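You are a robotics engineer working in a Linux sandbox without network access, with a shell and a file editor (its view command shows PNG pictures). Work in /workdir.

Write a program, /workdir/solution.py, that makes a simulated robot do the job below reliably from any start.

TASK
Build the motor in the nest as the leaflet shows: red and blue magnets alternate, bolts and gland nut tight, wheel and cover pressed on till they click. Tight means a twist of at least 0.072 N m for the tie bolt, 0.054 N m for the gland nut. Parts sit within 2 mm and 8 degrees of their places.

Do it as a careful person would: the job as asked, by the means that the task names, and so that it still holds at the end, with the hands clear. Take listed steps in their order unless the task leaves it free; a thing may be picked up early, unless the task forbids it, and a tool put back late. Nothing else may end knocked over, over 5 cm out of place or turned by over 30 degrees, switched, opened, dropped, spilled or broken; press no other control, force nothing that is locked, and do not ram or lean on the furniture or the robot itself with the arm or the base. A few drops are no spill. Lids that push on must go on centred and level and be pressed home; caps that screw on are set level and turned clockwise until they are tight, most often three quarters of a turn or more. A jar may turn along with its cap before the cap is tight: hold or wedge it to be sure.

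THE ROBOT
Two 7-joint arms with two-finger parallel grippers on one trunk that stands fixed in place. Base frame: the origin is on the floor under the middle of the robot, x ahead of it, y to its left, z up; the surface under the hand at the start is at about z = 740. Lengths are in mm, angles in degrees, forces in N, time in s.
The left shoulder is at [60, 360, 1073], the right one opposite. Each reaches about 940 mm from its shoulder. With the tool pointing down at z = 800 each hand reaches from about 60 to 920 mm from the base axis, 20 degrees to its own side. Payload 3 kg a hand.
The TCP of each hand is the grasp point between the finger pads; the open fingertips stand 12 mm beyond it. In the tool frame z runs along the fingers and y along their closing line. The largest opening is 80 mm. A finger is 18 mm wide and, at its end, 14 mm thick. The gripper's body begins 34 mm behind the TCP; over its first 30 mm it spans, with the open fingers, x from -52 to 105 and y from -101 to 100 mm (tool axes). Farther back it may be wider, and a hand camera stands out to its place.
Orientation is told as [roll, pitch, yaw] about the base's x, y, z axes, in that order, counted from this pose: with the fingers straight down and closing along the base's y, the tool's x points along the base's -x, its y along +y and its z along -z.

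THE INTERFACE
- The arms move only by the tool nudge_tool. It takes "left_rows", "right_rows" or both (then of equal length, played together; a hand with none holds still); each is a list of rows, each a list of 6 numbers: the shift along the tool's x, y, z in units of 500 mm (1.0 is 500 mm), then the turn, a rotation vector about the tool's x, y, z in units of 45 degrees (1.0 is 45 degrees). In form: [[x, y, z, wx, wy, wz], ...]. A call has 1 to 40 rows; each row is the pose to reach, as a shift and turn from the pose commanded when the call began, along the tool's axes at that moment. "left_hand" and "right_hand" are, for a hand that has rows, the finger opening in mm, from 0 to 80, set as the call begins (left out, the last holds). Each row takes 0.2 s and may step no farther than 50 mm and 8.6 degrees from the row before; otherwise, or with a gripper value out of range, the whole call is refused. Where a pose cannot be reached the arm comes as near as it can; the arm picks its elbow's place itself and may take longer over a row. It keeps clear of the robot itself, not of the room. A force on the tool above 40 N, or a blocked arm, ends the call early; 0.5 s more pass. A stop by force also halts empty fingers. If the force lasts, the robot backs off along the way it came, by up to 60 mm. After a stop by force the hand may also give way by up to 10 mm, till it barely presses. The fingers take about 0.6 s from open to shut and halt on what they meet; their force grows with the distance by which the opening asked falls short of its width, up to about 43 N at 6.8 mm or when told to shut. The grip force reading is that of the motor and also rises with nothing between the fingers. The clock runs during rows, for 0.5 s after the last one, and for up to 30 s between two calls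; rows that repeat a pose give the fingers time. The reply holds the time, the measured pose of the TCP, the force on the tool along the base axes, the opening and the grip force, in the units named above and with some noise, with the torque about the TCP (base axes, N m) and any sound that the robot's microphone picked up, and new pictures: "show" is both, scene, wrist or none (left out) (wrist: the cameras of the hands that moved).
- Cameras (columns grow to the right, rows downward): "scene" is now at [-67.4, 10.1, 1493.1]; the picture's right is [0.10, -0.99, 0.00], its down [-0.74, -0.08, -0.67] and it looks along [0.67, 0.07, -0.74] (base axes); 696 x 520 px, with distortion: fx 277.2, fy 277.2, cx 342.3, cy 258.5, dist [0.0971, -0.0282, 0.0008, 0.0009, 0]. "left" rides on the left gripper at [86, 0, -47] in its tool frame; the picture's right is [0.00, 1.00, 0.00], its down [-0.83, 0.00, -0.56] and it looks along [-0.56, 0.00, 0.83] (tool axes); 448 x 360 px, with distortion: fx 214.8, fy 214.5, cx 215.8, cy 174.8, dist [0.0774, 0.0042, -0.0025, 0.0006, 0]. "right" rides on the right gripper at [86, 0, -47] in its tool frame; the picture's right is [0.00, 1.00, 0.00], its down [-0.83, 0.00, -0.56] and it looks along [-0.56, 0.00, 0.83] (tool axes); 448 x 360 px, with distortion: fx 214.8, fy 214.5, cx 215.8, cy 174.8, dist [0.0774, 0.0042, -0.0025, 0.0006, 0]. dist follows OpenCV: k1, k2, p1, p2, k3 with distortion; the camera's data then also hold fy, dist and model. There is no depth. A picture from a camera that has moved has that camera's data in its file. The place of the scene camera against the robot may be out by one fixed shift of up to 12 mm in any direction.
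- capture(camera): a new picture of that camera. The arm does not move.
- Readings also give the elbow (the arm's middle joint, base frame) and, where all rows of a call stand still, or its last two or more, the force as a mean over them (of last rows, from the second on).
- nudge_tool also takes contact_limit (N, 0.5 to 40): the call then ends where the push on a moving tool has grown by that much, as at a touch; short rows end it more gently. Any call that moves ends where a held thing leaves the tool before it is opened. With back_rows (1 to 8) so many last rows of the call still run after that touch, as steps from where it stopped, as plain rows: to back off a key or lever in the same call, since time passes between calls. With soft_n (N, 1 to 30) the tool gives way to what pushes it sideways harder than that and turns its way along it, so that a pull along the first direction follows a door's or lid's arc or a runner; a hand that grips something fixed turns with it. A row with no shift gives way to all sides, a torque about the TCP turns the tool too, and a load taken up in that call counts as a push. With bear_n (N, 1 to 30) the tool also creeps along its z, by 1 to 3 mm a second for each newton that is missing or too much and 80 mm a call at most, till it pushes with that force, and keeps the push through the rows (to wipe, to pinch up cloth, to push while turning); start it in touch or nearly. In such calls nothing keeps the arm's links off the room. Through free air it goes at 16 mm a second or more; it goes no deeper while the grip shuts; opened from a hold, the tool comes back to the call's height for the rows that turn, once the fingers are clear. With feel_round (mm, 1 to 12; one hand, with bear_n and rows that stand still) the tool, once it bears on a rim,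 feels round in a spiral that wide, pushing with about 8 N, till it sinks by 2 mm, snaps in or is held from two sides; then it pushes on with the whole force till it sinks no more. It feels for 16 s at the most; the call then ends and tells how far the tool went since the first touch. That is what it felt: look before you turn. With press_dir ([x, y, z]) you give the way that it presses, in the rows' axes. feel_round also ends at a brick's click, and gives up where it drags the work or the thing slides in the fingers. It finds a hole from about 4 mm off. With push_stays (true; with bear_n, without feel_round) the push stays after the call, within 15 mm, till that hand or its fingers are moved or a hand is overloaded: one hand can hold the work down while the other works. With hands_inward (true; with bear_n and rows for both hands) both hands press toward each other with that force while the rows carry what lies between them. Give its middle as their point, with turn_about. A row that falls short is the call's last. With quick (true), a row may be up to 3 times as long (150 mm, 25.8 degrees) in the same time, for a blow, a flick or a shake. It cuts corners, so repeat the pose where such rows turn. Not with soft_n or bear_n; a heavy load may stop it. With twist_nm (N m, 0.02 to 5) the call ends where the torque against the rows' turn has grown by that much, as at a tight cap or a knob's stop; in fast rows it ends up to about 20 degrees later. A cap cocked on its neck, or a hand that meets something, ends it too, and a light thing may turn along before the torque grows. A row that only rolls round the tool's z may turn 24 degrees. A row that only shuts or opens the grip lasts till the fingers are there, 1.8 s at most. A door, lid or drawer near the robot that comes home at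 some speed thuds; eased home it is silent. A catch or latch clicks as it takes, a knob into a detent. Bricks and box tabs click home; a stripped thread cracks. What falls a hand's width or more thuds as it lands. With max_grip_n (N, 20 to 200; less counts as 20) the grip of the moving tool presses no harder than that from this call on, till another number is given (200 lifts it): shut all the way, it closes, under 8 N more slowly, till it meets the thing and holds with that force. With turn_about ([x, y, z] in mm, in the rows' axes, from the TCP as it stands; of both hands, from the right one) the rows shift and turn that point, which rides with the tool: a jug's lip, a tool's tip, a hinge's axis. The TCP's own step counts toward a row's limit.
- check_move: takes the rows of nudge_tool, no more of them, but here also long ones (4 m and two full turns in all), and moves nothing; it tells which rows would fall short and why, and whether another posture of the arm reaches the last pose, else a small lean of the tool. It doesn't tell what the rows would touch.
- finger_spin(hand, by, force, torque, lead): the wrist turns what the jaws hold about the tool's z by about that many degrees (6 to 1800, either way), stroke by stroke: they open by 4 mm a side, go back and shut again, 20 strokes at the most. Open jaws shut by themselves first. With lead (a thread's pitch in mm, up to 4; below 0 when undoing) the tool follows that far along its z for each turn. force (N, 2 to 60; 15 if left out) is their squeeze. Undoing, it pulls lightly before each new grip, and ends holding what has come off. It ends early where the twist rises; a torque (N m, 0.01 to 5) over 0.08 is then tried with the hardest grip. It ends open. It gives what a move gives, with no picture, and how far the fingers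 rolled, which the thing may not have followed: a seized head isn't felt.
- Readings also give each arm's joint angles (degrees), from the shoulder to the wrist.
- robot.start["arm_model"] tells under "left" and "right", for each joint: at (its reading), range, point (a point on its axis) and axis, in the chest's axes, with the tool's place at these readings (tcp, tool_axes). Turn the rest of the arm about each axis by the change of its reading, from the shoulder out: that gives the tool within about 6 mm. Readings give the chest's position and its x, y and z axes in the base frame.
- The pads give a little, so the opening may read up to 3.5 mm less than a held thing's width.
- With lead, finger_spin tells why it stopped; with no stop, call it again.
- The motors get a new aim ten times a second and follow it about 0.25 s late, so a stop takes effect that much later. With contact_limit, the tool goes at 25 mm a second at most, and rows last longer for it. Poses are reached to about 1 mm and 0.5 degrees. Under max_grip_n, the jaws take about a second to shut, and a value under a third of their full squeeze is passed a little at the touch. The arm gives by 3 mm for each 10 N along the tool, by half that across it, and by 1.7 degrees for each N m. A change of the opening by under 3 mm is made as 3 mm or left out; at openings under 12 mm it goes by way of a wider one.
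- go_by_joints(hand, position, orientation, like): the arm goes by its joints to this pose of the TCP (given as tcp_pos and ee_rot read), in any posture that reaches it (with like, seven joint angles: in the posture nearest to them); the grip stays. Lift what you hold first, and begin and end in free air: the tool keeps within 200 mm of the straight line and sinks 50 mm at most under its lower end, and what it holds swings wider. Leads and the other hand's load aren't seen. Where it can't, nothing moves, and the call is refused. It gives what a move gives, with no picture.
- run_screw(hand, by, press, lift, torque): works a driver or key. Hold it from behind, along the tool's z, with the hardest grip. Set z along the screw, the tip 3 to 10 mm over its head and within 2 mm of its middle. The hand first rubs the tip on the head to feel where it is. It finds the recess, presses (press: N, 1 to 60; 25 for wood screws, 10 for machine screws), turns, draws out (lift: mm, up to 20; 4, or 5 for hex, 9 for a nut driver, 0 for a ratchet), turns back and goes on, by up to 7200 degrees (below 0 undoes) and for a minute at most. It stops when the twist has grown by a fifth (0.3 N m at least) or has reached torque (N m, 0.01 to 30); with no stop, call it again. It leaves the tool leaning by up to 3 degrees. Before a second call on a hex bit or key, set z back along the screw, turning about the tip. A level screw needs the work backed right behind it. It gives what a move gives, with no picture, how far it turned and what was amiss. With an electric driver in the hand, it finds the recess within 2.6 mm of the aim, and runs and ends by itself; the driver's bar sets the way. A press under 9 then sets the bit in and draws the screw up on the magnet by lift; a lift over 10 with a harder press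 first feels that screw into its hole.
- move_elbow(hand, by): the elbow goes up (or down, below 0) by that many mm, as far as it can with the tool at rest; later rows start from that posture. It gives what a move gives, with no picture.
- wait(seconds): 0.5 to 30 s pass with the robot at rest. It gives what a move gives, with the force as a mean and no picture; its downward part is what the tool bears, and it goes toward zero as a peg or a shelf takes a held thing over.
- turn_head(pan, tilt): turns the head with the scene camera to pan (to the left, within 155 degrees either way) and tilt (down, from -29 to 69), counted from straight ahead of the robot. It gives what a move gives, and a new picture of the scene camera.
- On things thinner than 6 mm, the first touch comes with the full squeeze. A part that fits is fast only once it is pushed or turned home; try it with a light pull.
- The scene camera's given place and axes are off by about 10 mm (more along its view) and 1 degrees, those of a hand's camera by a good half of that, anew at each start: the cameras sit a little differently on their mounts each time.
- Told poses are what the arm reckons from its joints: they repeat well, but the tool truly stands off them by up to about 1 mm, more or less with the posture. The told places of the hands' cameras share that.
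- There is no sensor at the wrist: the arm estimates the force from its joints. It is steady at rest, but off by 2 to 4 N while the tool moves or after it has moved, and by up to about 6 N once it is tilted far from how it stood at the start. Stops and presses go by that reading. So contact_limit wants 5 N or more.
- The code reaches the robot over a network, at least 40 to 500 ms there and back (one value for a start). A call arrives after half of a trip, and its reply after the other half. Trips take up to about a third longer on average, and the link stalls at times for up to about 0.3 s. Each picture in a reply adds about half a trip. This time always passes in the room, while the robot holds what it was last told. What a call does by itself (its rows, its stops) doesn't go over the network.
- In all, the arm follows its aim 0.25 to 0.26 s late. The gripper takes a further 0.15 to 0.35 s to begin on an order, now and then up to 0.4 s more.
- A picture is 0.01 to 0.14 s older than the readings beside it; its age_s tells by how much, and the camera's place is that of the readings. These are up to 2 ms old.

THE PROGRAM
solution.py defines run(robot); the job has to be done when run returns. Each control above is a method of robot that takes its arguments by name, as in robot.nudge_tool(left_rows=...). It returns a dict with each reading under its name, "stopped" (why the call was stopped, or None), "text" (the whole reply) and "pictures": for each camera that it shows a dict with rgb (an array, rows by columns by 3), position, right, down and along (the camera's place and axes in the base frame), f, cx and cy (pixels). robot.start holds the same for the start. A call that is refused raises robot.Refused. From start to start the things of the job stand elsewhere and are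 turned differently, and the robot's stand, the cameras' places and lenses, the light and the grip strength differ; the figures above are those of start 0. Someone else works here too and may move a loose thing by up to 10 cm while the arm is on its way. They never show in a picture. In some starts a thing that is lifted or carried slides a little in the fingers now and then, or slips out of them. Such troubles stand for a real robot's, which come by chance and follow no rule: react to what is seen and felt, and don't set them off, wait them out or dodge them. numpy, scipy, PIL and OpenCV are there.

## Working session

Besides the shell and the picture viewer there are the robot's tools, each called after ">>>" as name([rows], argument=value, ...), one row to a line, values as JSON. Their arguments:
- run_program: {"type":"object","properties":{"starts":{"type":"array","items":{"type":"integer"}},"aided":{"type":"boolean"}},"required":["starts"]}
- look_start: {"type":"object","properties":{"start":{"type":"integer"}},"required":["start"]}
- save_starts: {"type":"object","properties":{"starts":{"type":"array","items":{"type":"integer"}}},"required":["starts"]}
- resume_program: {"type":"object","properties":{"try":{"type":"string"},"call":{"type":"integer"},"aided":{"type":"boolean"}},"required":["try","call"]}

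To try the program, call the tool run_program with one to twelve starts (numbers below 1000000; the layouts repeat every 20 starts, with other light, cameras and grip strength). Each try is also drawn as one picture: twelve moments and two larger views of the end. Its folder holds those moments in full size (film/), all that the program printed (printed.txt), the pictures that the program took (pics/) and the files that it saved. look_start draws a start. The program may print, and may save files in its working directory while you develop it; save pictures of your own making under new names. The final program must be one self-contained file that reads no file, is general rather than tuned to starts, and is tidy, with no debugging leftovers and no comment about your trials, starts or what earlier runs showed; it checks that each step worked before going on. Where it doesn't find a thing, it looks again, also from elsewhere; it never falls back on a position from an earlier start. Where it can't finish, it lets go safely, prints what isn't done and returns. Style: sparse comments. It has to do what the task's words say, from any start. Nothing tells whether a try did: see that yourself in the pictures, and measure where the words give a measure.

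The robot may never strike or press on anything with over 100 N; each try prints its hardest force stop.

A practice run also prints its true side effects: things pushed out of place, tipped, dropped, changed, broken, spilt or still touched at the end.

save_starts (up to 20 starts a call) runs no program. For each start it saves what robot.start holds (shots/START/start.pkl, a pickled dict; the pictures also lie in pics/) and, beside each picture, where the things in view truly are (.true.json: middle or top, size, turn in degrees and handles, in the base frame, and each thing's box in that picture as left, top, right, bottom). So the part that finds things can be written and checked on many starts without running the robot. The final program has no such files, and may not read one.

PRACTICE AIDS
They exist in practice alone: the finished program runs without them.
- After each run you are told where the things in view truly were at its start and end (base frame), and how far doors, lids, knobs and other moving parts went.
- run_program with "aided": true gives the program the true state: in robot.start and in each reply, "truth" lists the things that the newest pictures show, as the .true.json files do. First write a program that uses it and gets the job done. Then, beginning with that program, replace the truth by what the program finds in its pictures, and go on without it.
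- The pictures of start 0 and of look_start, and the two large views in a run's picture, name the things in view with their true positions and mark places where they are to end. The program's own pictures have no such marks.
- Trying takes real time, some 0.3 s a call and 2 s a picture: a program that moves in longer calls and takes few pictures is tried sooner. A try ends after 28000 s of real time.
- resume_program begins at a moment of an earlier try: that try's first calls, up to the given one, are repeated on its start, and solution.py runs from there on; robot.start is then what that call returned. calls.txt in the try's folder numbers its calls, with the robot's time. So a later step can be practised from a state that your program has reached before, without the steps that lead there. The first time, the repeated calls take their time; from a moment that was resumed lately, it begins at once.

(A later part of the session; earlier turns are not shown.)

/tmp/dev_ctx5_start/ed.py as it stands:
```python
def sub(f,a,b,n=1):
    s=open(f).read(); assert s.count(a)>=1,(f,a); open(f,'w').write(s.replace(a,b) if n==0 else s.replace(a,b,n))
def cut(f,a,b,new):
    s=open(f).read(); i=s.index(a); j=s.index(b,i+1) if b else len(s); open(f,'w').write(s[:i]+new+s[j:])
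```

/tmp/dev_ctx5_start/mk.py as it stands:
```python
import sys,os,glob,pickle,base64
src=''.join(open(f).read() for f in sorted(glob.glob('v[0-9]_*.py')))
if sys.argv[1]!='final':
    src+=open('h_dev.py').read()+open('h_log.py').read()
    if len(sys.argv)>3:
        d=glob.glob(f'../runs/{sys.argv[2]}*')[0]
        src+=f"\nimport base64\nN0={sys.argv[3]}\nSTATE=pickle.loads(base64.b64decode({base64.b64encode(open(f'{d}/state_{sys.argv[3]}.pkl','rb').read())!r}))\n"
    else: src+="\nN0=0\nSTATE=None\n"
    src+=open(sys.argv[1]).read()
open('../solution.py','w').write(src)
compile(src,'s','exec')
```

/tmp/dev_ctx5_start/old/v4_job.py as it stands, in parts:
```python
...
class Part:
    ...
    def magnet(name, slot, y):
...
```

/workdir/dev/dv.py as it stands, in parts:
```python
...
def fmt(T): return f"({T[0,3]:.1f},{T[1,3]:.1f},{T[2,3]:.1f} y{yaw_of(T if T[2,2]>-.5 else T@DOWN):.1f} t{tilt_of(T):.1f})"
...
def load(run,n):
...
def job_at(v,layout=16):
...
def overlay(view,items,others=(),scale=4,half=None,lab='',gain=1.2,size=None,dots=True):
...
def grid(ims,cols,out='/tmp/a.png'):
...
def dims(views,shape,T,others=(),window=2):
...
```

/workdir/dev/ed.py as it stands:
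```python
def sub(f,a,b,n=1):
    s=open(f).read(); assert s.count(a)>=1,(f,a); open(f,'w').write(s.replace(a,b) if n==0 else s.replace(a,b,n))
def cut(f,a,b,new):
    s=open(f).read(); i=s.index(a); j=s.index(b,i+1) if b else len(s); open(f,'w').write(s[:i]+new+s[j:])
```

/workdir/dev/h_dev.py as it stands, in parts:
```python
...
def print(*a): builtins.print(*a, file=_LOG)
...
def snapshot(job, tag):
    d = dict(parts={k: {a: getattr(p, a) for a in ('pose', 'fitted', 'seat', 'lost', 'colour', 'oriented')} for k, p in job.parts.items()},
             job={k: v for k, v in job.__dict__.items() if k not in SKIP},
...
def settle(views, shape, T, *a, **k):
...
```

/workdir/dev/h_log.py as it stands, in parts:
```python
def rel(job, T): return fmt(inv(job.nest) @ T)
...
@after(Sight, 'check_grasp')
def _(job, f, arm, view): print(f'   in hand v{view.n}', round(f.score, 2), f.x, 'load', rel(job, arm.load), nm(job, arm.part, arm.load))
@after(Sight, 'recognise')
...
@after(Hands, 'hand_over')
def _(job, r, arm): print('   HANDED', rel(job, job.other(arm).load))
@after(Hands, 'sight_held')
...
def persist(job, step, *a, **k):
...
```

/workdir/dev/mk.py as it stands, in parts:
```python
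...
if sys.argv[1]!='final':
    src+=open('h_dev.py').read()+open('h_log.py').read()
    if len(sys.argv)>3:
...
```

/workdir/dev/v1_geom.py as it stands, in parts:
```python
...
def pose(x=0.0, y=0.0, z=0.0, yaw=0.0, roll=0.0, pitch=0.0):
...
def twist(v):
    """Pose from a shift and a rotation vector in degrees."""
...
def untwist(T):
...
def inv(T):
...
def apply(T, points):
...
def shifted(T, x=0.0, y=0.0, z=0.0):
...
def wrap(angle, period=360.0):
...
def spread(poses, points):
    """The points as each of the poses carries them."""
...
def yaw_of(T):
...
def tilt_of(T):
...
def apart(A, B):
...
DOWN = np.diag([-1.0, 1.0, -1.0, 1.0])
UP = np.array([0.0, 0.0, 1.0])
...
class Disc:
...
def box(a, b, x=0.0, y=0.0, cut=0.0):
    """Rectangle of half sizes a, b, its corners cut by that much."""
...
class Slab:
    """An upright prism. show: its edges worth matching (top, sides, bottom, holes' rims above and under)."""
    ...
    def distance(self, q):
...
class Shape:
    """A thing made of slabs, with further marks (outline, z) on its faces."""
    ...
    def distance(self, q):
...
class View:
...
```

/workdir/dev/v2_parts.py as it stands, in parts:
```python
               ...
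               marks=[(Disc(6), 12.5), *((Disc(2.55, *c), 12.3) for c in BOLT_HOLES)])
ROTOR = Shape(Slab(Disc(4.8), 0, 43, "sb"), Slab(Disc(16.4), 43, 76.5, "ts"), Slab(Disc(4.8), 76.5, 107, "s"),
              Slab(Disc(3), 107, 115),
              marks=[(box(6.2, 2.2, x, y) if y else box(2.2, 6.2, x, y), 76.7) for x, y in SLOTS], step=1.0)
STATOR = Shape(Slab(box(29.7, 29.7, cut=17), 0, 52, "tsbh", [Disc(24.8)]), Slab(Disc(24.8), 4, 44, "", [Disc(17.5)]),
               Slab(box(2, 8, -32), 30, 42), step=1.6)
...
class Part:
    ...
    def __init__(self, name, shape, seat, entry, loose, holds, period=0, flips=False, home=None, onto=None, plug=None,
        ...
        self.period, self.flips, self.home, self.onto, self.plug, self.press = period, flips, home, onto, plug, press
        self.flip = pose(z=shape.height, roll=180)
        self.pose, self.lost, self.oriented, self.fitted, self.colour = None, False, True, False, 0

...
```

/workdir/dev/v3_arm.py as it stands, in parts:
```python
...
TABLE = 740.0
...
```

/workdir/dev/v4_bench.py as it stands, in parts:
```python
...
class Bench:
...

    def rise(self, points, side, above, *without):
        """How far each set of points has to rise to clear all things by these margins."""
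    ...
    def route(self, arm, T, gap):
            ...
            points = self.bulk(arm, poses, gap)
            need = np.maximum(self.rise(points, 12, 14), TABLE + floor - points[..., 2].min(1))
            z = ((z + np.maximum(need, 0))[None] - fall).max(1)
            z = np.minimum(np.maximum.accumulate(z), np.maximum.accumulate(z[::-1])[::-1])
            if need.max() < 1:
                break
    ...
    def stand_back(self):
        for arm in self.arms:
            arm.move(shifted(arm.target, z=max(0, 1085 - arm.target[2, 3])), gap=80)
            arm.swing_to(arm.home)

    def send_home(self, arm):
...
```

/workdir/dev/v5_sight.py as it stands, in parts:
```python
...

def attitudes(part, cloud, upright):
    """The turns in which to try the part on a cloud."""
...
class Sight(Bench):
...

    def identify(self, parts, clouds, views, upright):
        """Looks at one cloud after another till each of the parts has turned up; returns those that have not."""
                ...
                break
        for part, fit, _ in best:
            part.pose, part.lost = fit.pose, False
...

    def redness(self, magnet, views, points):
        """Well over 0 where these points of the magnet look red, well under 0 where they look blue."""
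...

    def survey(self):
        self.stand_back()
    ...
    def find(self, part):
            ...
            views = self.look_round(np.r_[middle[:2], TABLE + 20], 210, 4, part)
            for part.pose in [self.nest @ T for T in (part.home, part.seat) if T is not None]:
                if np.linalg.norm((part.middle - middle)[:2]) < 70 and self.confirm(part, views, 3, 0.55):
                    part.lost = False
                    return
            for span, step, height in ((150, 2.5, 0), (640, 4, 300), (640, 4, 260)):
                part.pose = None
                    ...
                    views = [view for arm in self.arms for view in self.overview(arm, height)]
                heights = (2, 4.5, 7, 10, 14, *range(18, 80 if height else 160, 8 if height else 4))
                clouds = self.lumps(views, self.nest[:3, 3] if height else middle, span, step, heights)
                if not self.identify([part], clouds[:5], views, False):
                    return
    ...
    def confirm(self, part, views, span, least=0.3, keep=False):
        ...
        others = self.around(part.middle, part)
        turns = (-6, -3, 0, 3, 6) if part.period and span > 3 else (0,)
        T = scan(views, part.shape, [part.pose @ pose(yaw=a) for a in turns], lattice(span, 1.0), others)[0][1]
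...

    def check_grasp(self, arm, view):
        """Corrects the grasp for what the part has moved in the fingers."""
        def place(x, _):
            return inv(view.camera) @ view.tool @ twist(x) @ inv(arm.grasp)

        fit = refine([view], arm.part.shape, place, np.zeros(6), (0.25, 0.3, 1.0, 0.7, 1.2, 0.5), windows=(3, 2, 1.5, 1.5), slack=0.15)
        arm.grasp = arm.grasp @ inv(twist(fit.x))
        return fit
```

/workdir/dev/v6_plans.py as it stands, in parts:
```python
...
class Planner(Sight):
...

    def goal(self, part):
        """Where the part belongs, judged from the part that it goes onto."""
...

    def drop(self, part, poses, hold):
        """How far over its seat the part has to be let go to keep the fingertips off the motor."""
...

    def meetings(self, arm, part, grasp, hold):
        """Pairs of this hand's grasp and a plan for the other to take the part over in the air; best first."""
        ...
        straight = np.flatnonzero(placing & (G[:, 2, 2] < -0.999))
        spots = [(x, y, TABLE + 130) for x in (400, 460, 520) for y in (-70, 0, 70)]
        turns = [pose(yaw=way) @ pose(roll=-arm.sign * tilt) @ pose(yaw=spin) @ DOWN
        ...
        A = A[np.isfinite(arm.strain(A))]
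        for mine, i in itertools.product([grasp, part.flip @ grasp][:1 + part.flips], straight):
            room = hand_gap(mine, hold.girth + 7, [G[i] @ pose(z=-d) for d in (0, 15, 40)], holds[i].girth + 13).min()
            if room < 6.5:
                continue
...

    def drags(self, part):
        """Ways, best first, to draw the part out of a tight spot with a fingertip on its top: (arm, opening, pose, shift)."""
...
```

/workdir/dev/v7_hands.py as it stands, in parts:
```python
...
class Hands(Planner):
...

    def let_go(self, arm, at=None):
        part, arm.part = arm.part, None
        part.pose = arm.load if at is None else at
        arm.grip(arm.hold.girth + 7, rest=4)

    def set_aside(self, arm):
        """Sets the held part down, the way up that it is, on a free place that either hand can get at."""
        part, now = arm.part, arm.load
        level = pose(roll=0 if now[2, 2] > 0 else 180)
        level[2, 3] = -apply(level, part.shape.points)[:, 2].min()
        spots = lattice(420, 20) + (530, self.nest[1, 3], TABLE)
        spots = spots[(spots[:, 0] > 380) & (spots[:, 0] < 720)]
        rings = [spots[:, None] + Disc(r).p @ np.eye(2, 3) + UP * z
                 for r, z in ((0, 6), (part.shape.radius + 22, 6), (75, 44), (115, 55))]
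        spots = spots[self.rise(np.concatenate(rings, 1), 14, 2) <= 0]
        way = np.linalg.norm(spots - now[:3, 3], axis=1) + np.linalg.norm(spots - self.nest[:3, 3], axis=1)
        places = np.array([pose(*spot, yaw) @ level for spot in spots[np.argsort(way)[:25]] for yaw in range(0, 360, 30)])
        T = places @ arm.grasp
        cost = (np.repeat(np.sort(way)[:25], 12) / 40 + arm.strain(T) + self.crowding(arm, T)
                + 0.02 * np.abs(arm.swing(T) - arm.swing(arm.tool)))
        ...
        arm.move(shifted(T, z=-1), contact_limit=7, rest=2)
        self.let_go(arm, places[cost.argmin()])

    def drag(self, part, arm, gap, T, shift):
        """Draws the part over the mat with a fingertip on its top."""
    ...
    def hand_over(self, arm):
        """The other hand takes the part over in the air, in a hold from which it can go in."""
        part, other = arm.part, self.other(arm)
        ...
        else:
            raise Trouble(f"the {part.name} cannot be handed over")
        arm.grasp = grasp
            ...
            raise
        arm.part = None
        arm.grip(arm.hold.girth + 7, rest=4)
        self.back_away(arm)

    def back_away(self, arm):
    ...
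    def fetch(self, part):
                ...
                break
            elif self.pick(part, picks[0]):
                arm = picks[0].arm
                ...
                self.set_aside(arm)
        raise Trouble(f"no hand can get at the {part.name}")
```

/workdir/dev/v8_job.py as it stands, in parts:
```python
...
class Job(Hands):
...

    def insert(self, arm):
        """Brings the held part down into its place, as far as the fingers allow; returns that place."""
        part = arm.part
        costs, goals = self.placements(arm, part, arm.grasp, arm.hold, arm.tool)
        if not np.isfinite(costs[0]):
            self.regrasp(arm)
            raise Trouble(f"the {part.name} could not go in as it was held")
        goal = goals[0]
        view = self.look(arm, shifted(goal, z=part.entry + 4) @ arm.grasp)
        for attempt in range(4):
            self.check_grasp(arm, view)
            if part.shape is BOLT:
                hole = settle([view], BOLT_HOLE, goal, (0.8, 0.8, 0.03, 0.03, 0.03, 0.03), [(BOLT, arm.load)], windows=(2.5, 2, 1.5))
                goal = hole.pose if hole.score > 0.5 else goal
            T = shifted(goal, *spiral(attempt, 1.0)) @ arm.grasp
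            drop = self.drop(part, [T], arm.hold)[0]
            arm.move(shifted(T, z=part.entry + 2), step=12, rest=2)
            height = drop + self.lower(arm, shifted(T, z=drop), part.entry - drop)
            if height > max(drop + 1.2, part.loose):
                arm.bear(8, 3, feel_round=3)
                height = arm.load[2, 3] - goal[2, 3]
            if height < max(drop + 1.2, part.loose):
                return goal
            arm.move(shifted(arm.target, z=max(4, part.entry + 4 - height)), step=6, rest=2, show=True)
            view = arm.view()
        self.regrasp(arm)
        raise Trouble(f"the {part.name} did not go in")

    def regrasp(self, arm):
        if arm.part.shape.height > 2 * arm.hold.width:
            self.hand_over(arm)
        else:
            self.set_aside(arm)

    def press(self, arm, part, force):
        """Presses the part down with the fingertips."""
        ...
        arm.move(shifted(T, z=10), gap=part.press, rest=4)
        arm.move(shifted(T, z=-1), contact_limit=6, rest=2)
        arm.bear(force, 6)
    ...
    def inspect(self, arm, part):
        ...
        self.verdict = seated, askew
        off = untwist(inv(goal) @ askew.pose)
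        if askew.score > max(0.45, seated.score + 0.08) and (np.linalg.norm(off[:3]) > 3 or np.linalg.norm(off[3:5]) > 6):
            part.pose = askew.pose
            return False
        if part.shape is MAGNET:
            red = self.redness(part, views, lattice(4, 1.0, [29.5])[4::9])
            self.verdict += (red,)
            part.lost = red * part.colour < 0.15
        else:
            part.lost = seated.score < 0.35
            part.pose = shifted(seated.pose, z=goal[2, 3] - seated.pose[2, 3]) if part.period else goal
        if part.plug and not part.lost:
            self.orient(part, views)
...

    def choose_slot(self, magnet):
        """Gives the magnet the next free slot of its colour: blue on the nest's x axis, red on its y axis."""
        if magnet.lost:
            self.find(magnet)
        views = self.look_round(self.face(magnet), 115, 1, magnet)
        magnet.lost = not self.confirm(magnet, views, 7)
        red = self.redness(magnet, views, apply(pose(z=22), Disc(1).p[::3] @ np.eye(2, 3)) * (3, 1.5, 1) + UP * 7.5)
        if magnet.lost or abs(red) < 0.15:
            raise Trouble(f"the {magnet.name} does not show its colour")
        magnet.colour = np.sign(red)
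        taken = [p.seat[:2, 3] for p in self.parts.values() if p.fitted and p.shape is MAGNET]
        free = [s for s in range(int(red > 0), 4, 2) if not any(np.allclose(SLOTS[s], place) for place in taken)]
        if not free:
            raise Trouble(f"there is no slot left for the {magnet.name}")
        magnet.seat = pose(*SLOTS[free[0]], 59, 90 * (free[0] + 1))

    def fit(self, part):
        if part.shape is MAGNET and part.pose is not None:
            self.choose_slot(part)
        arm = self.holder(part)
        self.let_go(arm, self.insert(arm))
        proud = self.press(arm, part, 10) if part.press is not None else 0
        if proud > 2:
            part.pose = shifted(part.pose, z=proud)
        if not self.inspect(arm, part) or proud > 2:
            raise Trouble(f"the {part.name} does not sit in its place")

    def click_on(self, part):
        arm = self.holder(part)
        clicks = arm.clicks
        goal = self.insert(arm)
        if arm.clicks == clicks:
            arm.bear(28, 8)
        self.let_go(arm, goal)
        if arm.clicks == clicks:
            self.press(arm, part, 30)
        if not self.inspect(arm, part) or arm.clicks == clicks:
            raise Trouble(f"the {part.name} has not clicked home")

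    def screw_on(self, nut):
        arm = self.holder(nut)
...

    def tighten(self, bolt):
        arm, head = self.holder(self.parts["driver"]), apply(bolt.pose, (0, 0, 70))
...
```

```bash
cd /workdir/dev; python3 - <<'EOF'
from ed import *
cut('v2_parts.py','ROTOR = Shape(','STATOR =','''ROTOR = Shape(Slab(Disc(4.8), 0, 40, "sb"), Slab(Disc(6.5), 40, 43), Slab(Disc(16.4), 43, 76.5, "tsb"),
              Slab(Disc(4.8), 76.5, 107, "ts"), Slab(Disc(2.9), 107, 115, "ts"), step=1.0,
              marks=[(Disc(16.4), 46.3), *((box(6.2, 2.2, x, y) if y else box(2.2, 6.2, x, y), 76.7) for x, y in SLOTS)])
''')
sub('v5_sight.py','if part.period and span > 3 else','if part.period and part.shape.radius > 20 and span > 3 else')
cut('v5_sight.py','    def check_grasp(',None,'''    def check_grasp(self, arm, view):
        """Corrects the grasp for what the part has moved in the fingers; false if the view does not show it there."""
        shape, pads = arm.part.shape, lattice(8, 4)[:, [0, 2, 1]] + (0, 0, 3.5)

        def fitted(grasp, sigma):
            fit = refine([view], shape, lambda x, _: inv(view.camera) @ view.tool @ twist(x) @ inv(grasp), np.zeros(6), sigma,
                         windows=(3, 2, 1.5, 1.5), slack=0.15)
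            fit.pose = grasp @ inv(twist(fit.x))
            return fit

        best = fitted(arm.grasp, (0.25, 0.3, 1.0, 0.7, 1.2, 0.5))
        turns = [view.tool @ pose(pitch=a) @ inv(arm.grasp) for a in range(-45, 46, 3)]
        slides = np.array([(x, 0, z) for x in range(-8, 9) for z in range(-5, 25)]) @ view.tool[:3, :3].T
        grasps = [inv(T) @ view.tool for _, T in scan([view], shape, turns, slides)[:5]]
        slid = [fitted(G, (1, 0.3, 1, 0.7, 2, 0.5)) for G in grasps if shape.distance(apply(G, pads)).min() < 0.5]
        best = max([fit for fit in slid if fit.score > best.score + 0.12 and fit.count > 0.5 * best.count] + [best],
                   key=lambda fit: fit.score)
        if best.score > 0.25:
            arm.grasp = best.pose
        self.verdict = best, slid
        return best.score > 0.25
''')
sub('v4_bench.py','''            need = np.maximum(self.rise(points, 12, 14), TABLE + floor - points[..., 2].min(1))
''','''            need = np.maximum(self.rise(points, 12, 14), TABLE + floor - points[..., 2].min(1))
            if arm.part:
                need = np.maximum(need, self.rise(spread(poses @ inv(arm.grasp), arm.part.shape.points), 28, 20))
''')
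cut('v5_sight.py','    def identify(','        for part, fit, _ in best:','''    def examine(self, cloud):
        """Views from close by of a thing that may lie anyhow, and its cloud as they show it."""
        for _ in range(2):
            centre = cloud.mean(0)
            views = self.look_round(centre, 150, 3)
            cloud = max(self.lumps(views, centre, 90, 2.5, LEVELS) or [cloud],
                        key=lambda near: np.exp(-np.linalg.norm(near - centre, axis=1) / 15).sum())
            if np.linalg.norm(cloud.mean(0) - centre) < 25:
                break
        return views, cloud

    def identify(self, parts, clouds, views, upright):
        """Looks at one cloud after another till each of the parts has turned up; returns those that have not."""
        fits, best = [], []
        for cloud in clouds:
            try:
                close, cloud = (self.look_round(np.r_[cloud.mean(0)[:2], TABLE + 15], 200, 2), cloud) if upright else self.examine(cloud)
            except Trouble:
                continue
            fits.append([(self.recognise(part, close, cloud, upright), close) for part in parts])
            scores = np.array([[fit.score for fit, _ in row] for row in fits])
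            best = [(parts[j], *fits[i][j]) for i, j in zip(*linear_sum_assignment(scores, True)) if scores[i, j] > 0.42]
            if len(best) == len(parts) and min(fit.score for _, fit, _ in best) > 0.5:
                break
''')
sub('v5_sight.py','''def attitudes(''','''LEVELS = (2, 4.5, 7, 10, 14, *range(18, 160, 4))


def attitudes(''')
sub('v5_sight.py','''                heights = (2, 4.5, 7, 10, 14, *range(18, 80 if height else 160, 8 if height else 4))
                clouds = self.lumps(views, self.nest[:3, 3] if height else middle, span, step, heights)''','''                clouds = self.lumps(views, self.nest[:3, 3] if height else middle, span, step,
                                    LEVELS[:5] + LEVELS[5:21:2] if height else LEVELS)''')
sub('v5_sight.py','''            for part.pose in [self.nest @ T for T in (part.home, part.seat) if T is not None]:
                if np.linalg.norm((part.middle - middle)[:2]) < 70 and self.confirm(part, views, 3, 0.55):
                    part.lost = False
                    return
''','''            for place in (part.seat, part.home):
                part.pose = last if place is None else self.goal(part) if place is part.seat else self.nest @ place
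                slotted = part.shape is MAGNET and place is part.seat
                if place is not None and np.linalg.norm((part.middle - middle)[:2]) < 70 and (
                        self.in_slot(part, views) if slotted else self.confirm(part, views, 3, 0.5)):
                    part.lost = False
                    return
''')
cut('v5_sight.py','    def redness(','    def survey(','''    def redness(self, views, points):
        """Well over 0 where these points look red, well under 0 where they look blue."""
        tints = np.vstack([view.colours(points, (), view.tint) for view in views])
        return float(np.median(tints @ (1, -1))) if len(tints) else 0.0

    def in_slot(self, magnet, views):
        """Whether the magnet's end shows in its colour, flush with the rotor."""
        rotor = self.parts["rotor"].pose
        grey, end = apply(rotor, [(*c, 77.5) for d in (8, 9, 10) for c in corners(d)]), apply(magnet.pose, [(x, 0, 30) for x in range(-3, 4)])
        views = [view for view in views if unhidden(end[3:4], view.camera[:3, 3], [(ROTOR, rotor)])[0]]
        return bool(views) and (self.redness(views, end) - self.redness(views, grey) - 0.05) * magnet.colour > 0.25

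''')
s=open('v6_plans.py').read(); i=s.index('    def goal('); j=s.index('    def drop(')
goal=s[i:j]; open('v6_plans.py','w').write(s[:i]+s[j:])
sub('v4_bench.py','    def rise(',goal+'    def rise(')
cut('v6_plans.py','    def meetings(','        spots = [(x, y','''    def takeovers(self, part, grasp, hold):
        """The straight placing grasps that a hand with this grasp leaves room for: (this grasp, theirs, its hold, room)."""
        G, holds, _, placing = grasps(part, False)
        straight = np.flatnonzero(placing & (G[:, 2, 2] < -0.999))
        for mine, i in itertools.product([grasp, part.flip @ grasp][:1 + part.flips], straight):
            room = hand_gap(mine, hold.girth + 7, [G[i] @ pose(z=-d) for d in (0, 15, 40)], holds[i].girth + 13).min()
            if room > 6.5:
                yield mine, G[i], holds[i], room

    def meetings(self, arm, part, grasp, hold):
        """Pairs of this hand's grasp and a plan for the other to take the part over in the air; best first."""
        other, plans = self.other(arm), []
''')
cut('v6_plans.py','''        for mine, i in itertools.product([grasp, part.flip @ grasp][:1 + part.flips], straight):
            room = hand_gap(mine, hold.girth + 7, [G[i] @ pose(z=-d) for d in (0, 15, 40)], holds[i].girth + 13).min()
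            if room < 6.5:''','''            B = A @''','''        for mine, theirs, their_hold, room in self.takeovers(part, grasp, hold):
''')
s=open('v6_plans.py').read(); i=s.index('            B = A @'); j=s.index('    def drags(')
open('v6_plans.py','w').write(s[:i]+s[i:j].replace('G[i]','theirs').replace('holds[i]','their_hold')+s[j:])

cut('v7_hands.py','    def let_go(','        spots = lattice(420','''    def let_go(self, arm, at=None):
        part, arm.part = arm.part, None
        part.pose = arm.load if at is None else at
        for _ in range(3):
            if not arm.grip(arm.hold.girth + 7, rest=4):
                break

    def set_aside(self, arm):
        """Sets the held part down, as flat as the hand can lay it, on a free place that either hand can get at."""
        part, now = arm.part, arm.load
        leans = np.array([pose(pitch=p) @ DOWN for p in np.arange(-44, 44.1, 0.5)])
        lowest = spread(leans @ inv(arm.grasp), part.shape.points)[..., 2].min(1)
        flattest = np.argmin(spread(leans @ inv(arm.grasp), part.shape.middle[None])[:, 0, 2] - lowest)
        tips = apply(leans[flattest], fingers(round(arm.hold.girth + 7)).points)[:, 2].min()
        level = shifted(leans[flattest], z=-lowest[flattest]) @ inv(arm.grasp)
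        level, spare = shifted(level, *-apply(level, part.shape.middle)[:2]), max(0, lowest[flattest] - tips + 0.5)
''')
sub('v7_hands.py','''        T = places @ arm.grasp
''','''        T = pose(z=spare) @ places @ arm.grasp
''')
sub('v7_hands.py','''        self.let_go(arm, places[cost.argmin()])
''','''        self.let_go(arm, places[cost.argmin()])
        part.lost = spare > 4 or flattest in (0, len(leans) - 1)
''')
sub('v7_hands.py','''in a hold from which it can go in."""''','''in a hold from which it can go in; false if it cannot."""''')
sub('v7_hands.py','''            raise Trouble(f"the {part.name} cannot be handed over")''','''            return False''')
sub('v7_hands.py','''        arm.part = None
        arm.grip(arm.hold.girth + 7, rest=4)
        self.back_away(arm)
''','''        self.let_go(arm)
        part.pose = None
        self.back_away(arm)
        return True
''')
cut('v7_hands.py','''            elif self.pick(part, picks[0]):''','''        raise Trouble(f"no hand''','''            elif part.slender or min(map(tilt_of, self.guises(part))) > 25:
                plan = next((p for p in picks[:300] if any(self.takeovers(part, p.grasp, p.hold))), picks[0])
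                if self.pick(part, plan):
                    arm = self.other(plan.arm) if self.hand_over(plan.arm) else plan.arm
                    if part.oriented and arm is not plan.arm:
                        return arm
                    self.set_aside(arm)
            elif self.pick(part, picks[0]):
                self.set_aside(picks[0].arm)
''')
sub('v2_parts.py','''        self.flip = pose(z=shape.height, roll=180)''','''        self.flip, self.slender = pose(z=shape.height, roll=180), shape.height > 2 * holds[0].width''')
sub('v2_parts.py','self.fitted, self.colour = None, False, True, False, 0','self.fitted, self.fast, self.colour = None, False, True, False, False, 0')

cut('v8_job.py','    def insert(','    def press(','''    def insert(self, arm):
        """Brings the held part down into its place, as far as the fingers allow; returns that place."""
        part, misses = arm.part, 0
        for _ in range(6):
            (cost, *_), (goal, *_) = self.placements(arm, part, arm.grasp, arm.hold, arm.tool)
            if not np.isfinite(cost):
                break
            before = arm.grasp
            view = self.look(arm, shifted(goal, z=part.entry + 9) @ arm.grasp)
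            if not self.check_grasp(arm, view) and part.shape is not DRIVER:
                break
            if np.abs(untwist(inv(before) @ arm.grasp)).max() > 3:
                continue
            if part.shape is BOLT:
                hole = settle([view], BOLT_HOLE, goal, (0.8, 0.8, 0.03, 0.03, 0.03, 0.03), [(BOLT, arm.load)], windows=(2.5, 2, 1.5))
                goal = hole.pose if hole.score > 0.5 else goal
            T = shifted(goal, *spiral(misses, 1.0)) @ arm.grasp
            drop = self.drop(part, [T], arm.hold)[0]
            arm.move(shifted(T, z=part.entry + 2), step=12, rest=2)
            height = drop + self.lower(arm, shifted(T, z=drop), part.entry - drop)
            if height > max(drop + 1.2, part.loose):
                arm.bear(8, 3, feel_round=3)
                height = arm.load[2, 3] - goal[2, 3]
            if -3 < height < max(drop + 1.2, part.loose):
                return goal
            arm.move(shifted(arm.target, z=max(4, part.entry + 6 - height)), step=6)
            misses += 1
        if not (part.slender and self.hand_over(arm)):
            self.set_aside(arm)
        raise Trouble(f"the {part.name} did not go in")

''')
sub('v8_job.py','arm.move(shifted(T, z=-1), contact_limit=6, rest=2)','arm.move(shifted(T, z=-1), step=2, contact_limit=6, rest=2)')
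cut('v8_job.py','''        off = untwist(inv(goal) @ askew.pose)''','''        if part.plug and not part.lost''','''        off = untwist(inv(goal) @ askew.pose)
        if askew.score > max(0.5, seated.score + 0.08) and askew.count > 30 and (
                off[2] > 4 if part.shape is MAGNET else off[2] > 2.5 or np.linalg.norm(off[3:5]) > 6):
            part.pose = askew.pose
            return False
        part.lost = not self.in_slot(part, views) if part.shape is MAGNET else seated.score < 0.35
        if part.period and part.shape is not MAGNET:
            part.pose = shifted(seated.pose, z=goal[2, 3] - seated.pose[2, 3])
''')
cut('v8_job.py','    def choose_slot(','    def tighten(','''    def choose_slot(self, magnet):
        """Gives the magnet the next free slot of its colour: blue on the nest's x axis, red on its y axis."""
        views = self.look_round(self.face(magnet), 115, 1, magnet)
        magnet.lost = not self.confirm(magnet, views, 7)
        points = apply(magnet.pose, [(x, 0, z) for x in (-3, 0, 3) for z in range(3, 29, 2)])
        red = self.redness(views, points[unhidden(points, views[0].camera[:3, 3], self.around(points[0], magnet))])
        if magnet.lost or abs(red) < 0.25:
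            raise Trouble(f"the {magnet.name} does not show its colour")
        taken = [p.seat[:2, 3] for p in self.parts.values() if p.fitted and p.shape is MAGNET]
        free = [s for s in range(int(red > 0), 4, 2) if not any(np.allclose(SLOTS[s], place) for place in taken)]
        if not free:
            raise Trouble(f"there is no slot left for the {magnet.name}")
        magnet.seat, magnet.colour = pose(*SLOTS[free[0]], 59, 90 * (free[0] + 1)), np.sign(red)

    def in_place(self, part, high=2.0):
        """Whether the part has already come to its place, or no more than so high over it."""
        if part.lost:
            self.find(part)
        if part.pose is None or part.seat is None:
            return False
        offs = [inv(self.goal(part)) @ P for P in self.guises(part)]
        return any(apart(off, np.eye(4)) < 2.5 and off[2, 3] < high and tilt_of(off) < 6
                   and (not part.period or abs(wrap(yaw_of(off), part.period)) < 6.5) for off in offs)

    def bring(self, part):
        """Gets the part to its place, unless it is there, and returns the arm that is at work there."""
        if not self.in_place(part):
            if part.shape is MAGNET and part.pose is not None:
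                self.choose_slot(part)
            arm = self.holder(part)
            clicks, goal = arm.clicks, self.insert(arm)
            if part.shape in (WHEEL, COVER) and arm.clicks == clicks:
                arm.bear(28, 8)
            part.fast = arm.clicks > clicks
            self.let_go(arm, goal)
            return arm
        arm = min(self.arms, key=lambda a: np.linalg.norm(a.shoulder - part.middle))
        self.send_home(self.other(arm))
        self.travel(arm, pose(*self.face(part) + UP * 70, arm.bearing(part.pose)) @ DOWN)
        part.pose = self.goal(part)
        return arm

    def fit(self, part):
        arm = self.bring(part)
        proud = self.press(arm, part, 10) if part.press is not None else 0
        if not self.inspect(arm, part) or proud > 2.5:
            part.pose = shifted(self.goal(part), z=proud) if proud > 2.5 else part.pose
            raise Trouble(f"the {part.name} does not sit in its place")

    def click_on(self, part):
        arm = self.bring(part)
        clicks = arm.clicks
        proud = 0 if part.fast else self.press(arm, part, 30)
        part.fast |= arm.clicks > clicks
        if not self.inspect(arm, part) or not part.fast:
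            part.pose = shifted(self.goal(part), z=max(2.5, proud)) if not (part.fast or part.lost) else part.pose
            raise Trouble(f"the {part.name} has not clicked home")

    def screw_on(self, nut):
        there = self.in_place(nut, nut.loose)
        arm = self.holder(nut)
        nut.pose, arm.part = self.goal(nut) if there else self.insert(arm), None
        for _ in range(4):
            nut.fast = "torque" in (arm.call("finger_spin", by=1200, force=15, torque=0.08, lead=1.25)["stopped"] or "")
            if nut.fast:
                break
        if not self.inspect(arm, nut) or not nut.fast:
            raise Trouble("the gland nut is not tight")

''')
sub('v8_job.py','''        for arm in self.arms:
            if arm.part:''','''        for arm in self.arms:
            if arm.part is self.parts["driver"]:
                self.persist(self.put_back, arm.part, tries=1)
            if arm.part:''')
sub('h_log.py','''def _(job, f, arm, view): print(f'   in hand v{view.n}', round(f.score, 2), f.x,''','''def _(job, ok, arm, view): f, slid = job.verdict; print(f'   in hand v{view.n}', round(f.score, 2), 'SLID' if f in slid else round(max([0] + [s.score for s in slid]), 2), f.x,''')
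sub('h_log.py','''def _(job, r, arm): print('   HANDED', rel(job, job.other(arm).load))''','''def _(job, r, arm): print('   HANDED', r and rel(job, job.other(arm).load))''')
sub('h_dev.py',"'colour', 'oriented')","'colour', 'oriented', 'fast')")
EOF
cat > /tmp/t.py <<'EOF'
exec(open('/workdir/dev/dv.py').read())
run='027_start225'
vs=[load(run,n) for n in (152,153,154)]; job=job_at(vs[0],5); part=job.parts['rotor']
t=time.time(); cl=job.lumps(vs,job.nest[:3,3]+(-200,-100,0),90,2.5,LEVELS); print([(len(c),c.mean(0)-job.nest[:3,3]) for c in cl],time.time()-t)
f=job.recognise(part,vs,cl[0],False); print(f.score,fmt(inv(job.nest)@f.pose),time.time()-t); dims(vs,ROTOR,f.pose)
ims=[overlay(v,[(ROTOR,f.pose)],size=400,gain=1.4,lab=str(v.n)) for v in vs]
v=load(run,102); arm=job.arms[0]; arm.part=part; arm.grasp=v.d['grasp']; t=time.time(); print(job.check_grasp(arm,v),job.verdict[0].score,untwist(inv(arm.grasp)@v.d['grasp']),time.time()-t, apply(inv(job.nest)@v.tool@inv(arm.grasp),ROTOR.middle))
grid(ims+[overlay(v,[(ROTOR,v.tool@inv(arm.grasp))],size=400)],4)
part.pose=f.pose; picks=job.picks(part,True); t=time.time(); plan=next(p for p in picks[:300] if any(job.takeovers(part,p.grasp,p.hold))); print(picks.index(plan),plan.cost,fmt(plan.grasp),time.time()-t)
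M=job.meetings(plan.arm,part,plan.grasp,plan.hold); print(len(M),M[0][1].cost,fmt(M[0][1].pose),time.time()-t)
EOF
OMP_NUM_THREADS=1 python3 /tmp/t.py
```

```text
[(2142, array([-205.16, -102.33,   19.15]))] 0.19952702522277832
0.4159680005679783 (-242.4,-57.4,16.9 y-49.9 t90.7) 2.601630449295044
   curve 0 r~16.4 z~46.3 n=158 dr=-0.08 dz=+0.02 w=0.57 fit=0.45
   curve 1 r~12.8 z~76.7 n=18 dr=-0.38 dz=-0.39 w=0.68 fit=0.43
   curve 2 r~12.3 z~76.7 n=48 dr=-0.74 dz=+0.11 w=0.47 fit=0.33
   curve 3 r~12.4 z~76.7 n=49 dr=+0.22 dz=-0.40 w=0.78 fit=0.46
   curve 4 r~12.3 z~76.7 n=48 dr=+0.24 dz=-0.65 w=0.69 fit=0.52
   curve 5 r~4.8 z~0.0 n=50 dr=-0.56 dz=+0.77 w=0.73 fit=0.50
   curve 6 r~16.4 z~76.5 n=233 dr=-0.06 dz=-0.15 w=0.59 fit=0.35
   curve 7 r~16.4 z~43.0 n=160 dr=-0.57 dz=+0.61 w=0.69 fit=0.55
   curve 8 r~4.8 z~107.0 n=56 dr=-1.13 dz=-0.50 w=0.57 fit=0.27
   curve 9 r~2.9 z~115.0 n=36 dr=-0.40 dz=-0.75 w=0.54 fit=0.38
   curve 10 r~4.8 z~19.1 n=150 dr=-0.54 dz=+0.00 w=0.65 fit=0.33
   curve 11 r~16.4 z~59.8 n=132 dr=-0.32 dz=+0.00 w=0.38 fit=0.23
   curve 12 r~4.8 z~92.2 n=116 dr=-0.49 dz=-0.00 w=0.69 fit=0.33
   curve 13 r~2.9 z~111.2 n=28 dr=-0.09 dz=+0.00 w=0.73 fit=0.34
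True 0.3678214412094104 [-8.78  0.28  1.57 -0.41 39.93 -0.08] 0.28058791160583496 [-13.84   7.25 120.28]
21 9.48271093837176 (0.0,0.0,56.0 y-0.0 t90.0) 1.688249111175537
600 9.206987231829016 (403.0,-40.8,788.5 y108.8 t46.9) 2.084317207336426
```

View /tmp/a.png

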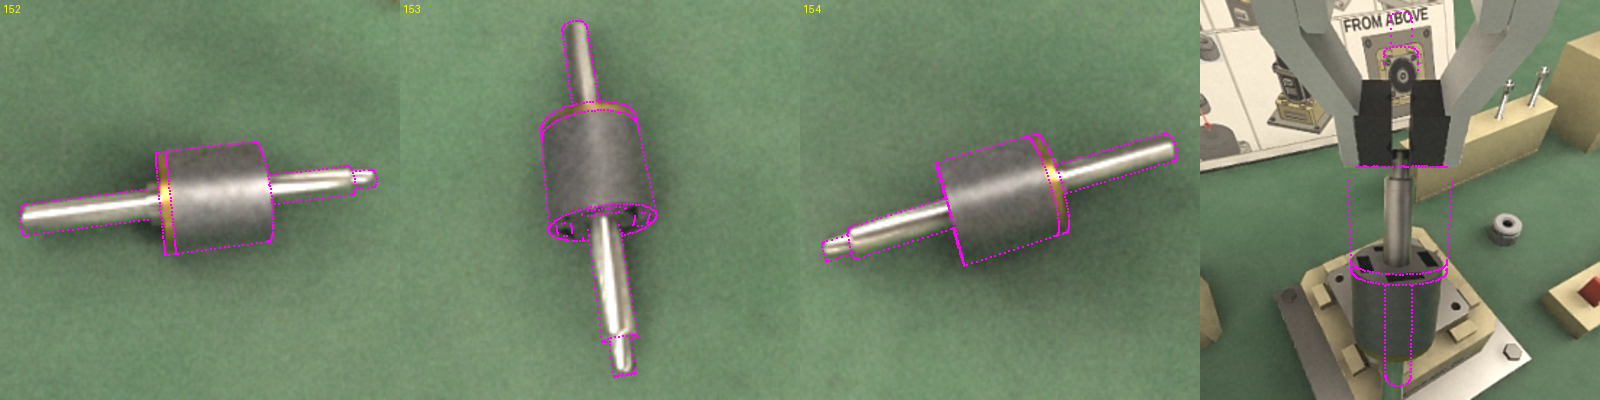

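```bash
cd /workdir/dev; wc -l v*.py h_*.py x*.py mk.py dv.py ed.py lg.py; ls ../runs | tail -15
```

```text
   443 v1_geom.py
   123 v2_parts.py
   260 v3_arm.py
   143 v4_bench.py
   312 v5_sight.py
   191 v6_plans.py
   177 v7_hands.py
   221 v8_job.py
    71 h_dev.py
    45 h_log.py
    13 x.py
    10 x1.py
     3 x2.py
    34 x3.py
    11 mk.py
    76 dv.py
     4 ed.py
    15 lg.py
  2152 total
025_start219
026_start221
026_start222
026_start226
026_start36
027_start220
027_start221
027_start222
027_start223
027_start224
027_start225
027_start226
027_start230
027_start231
027_start36
```

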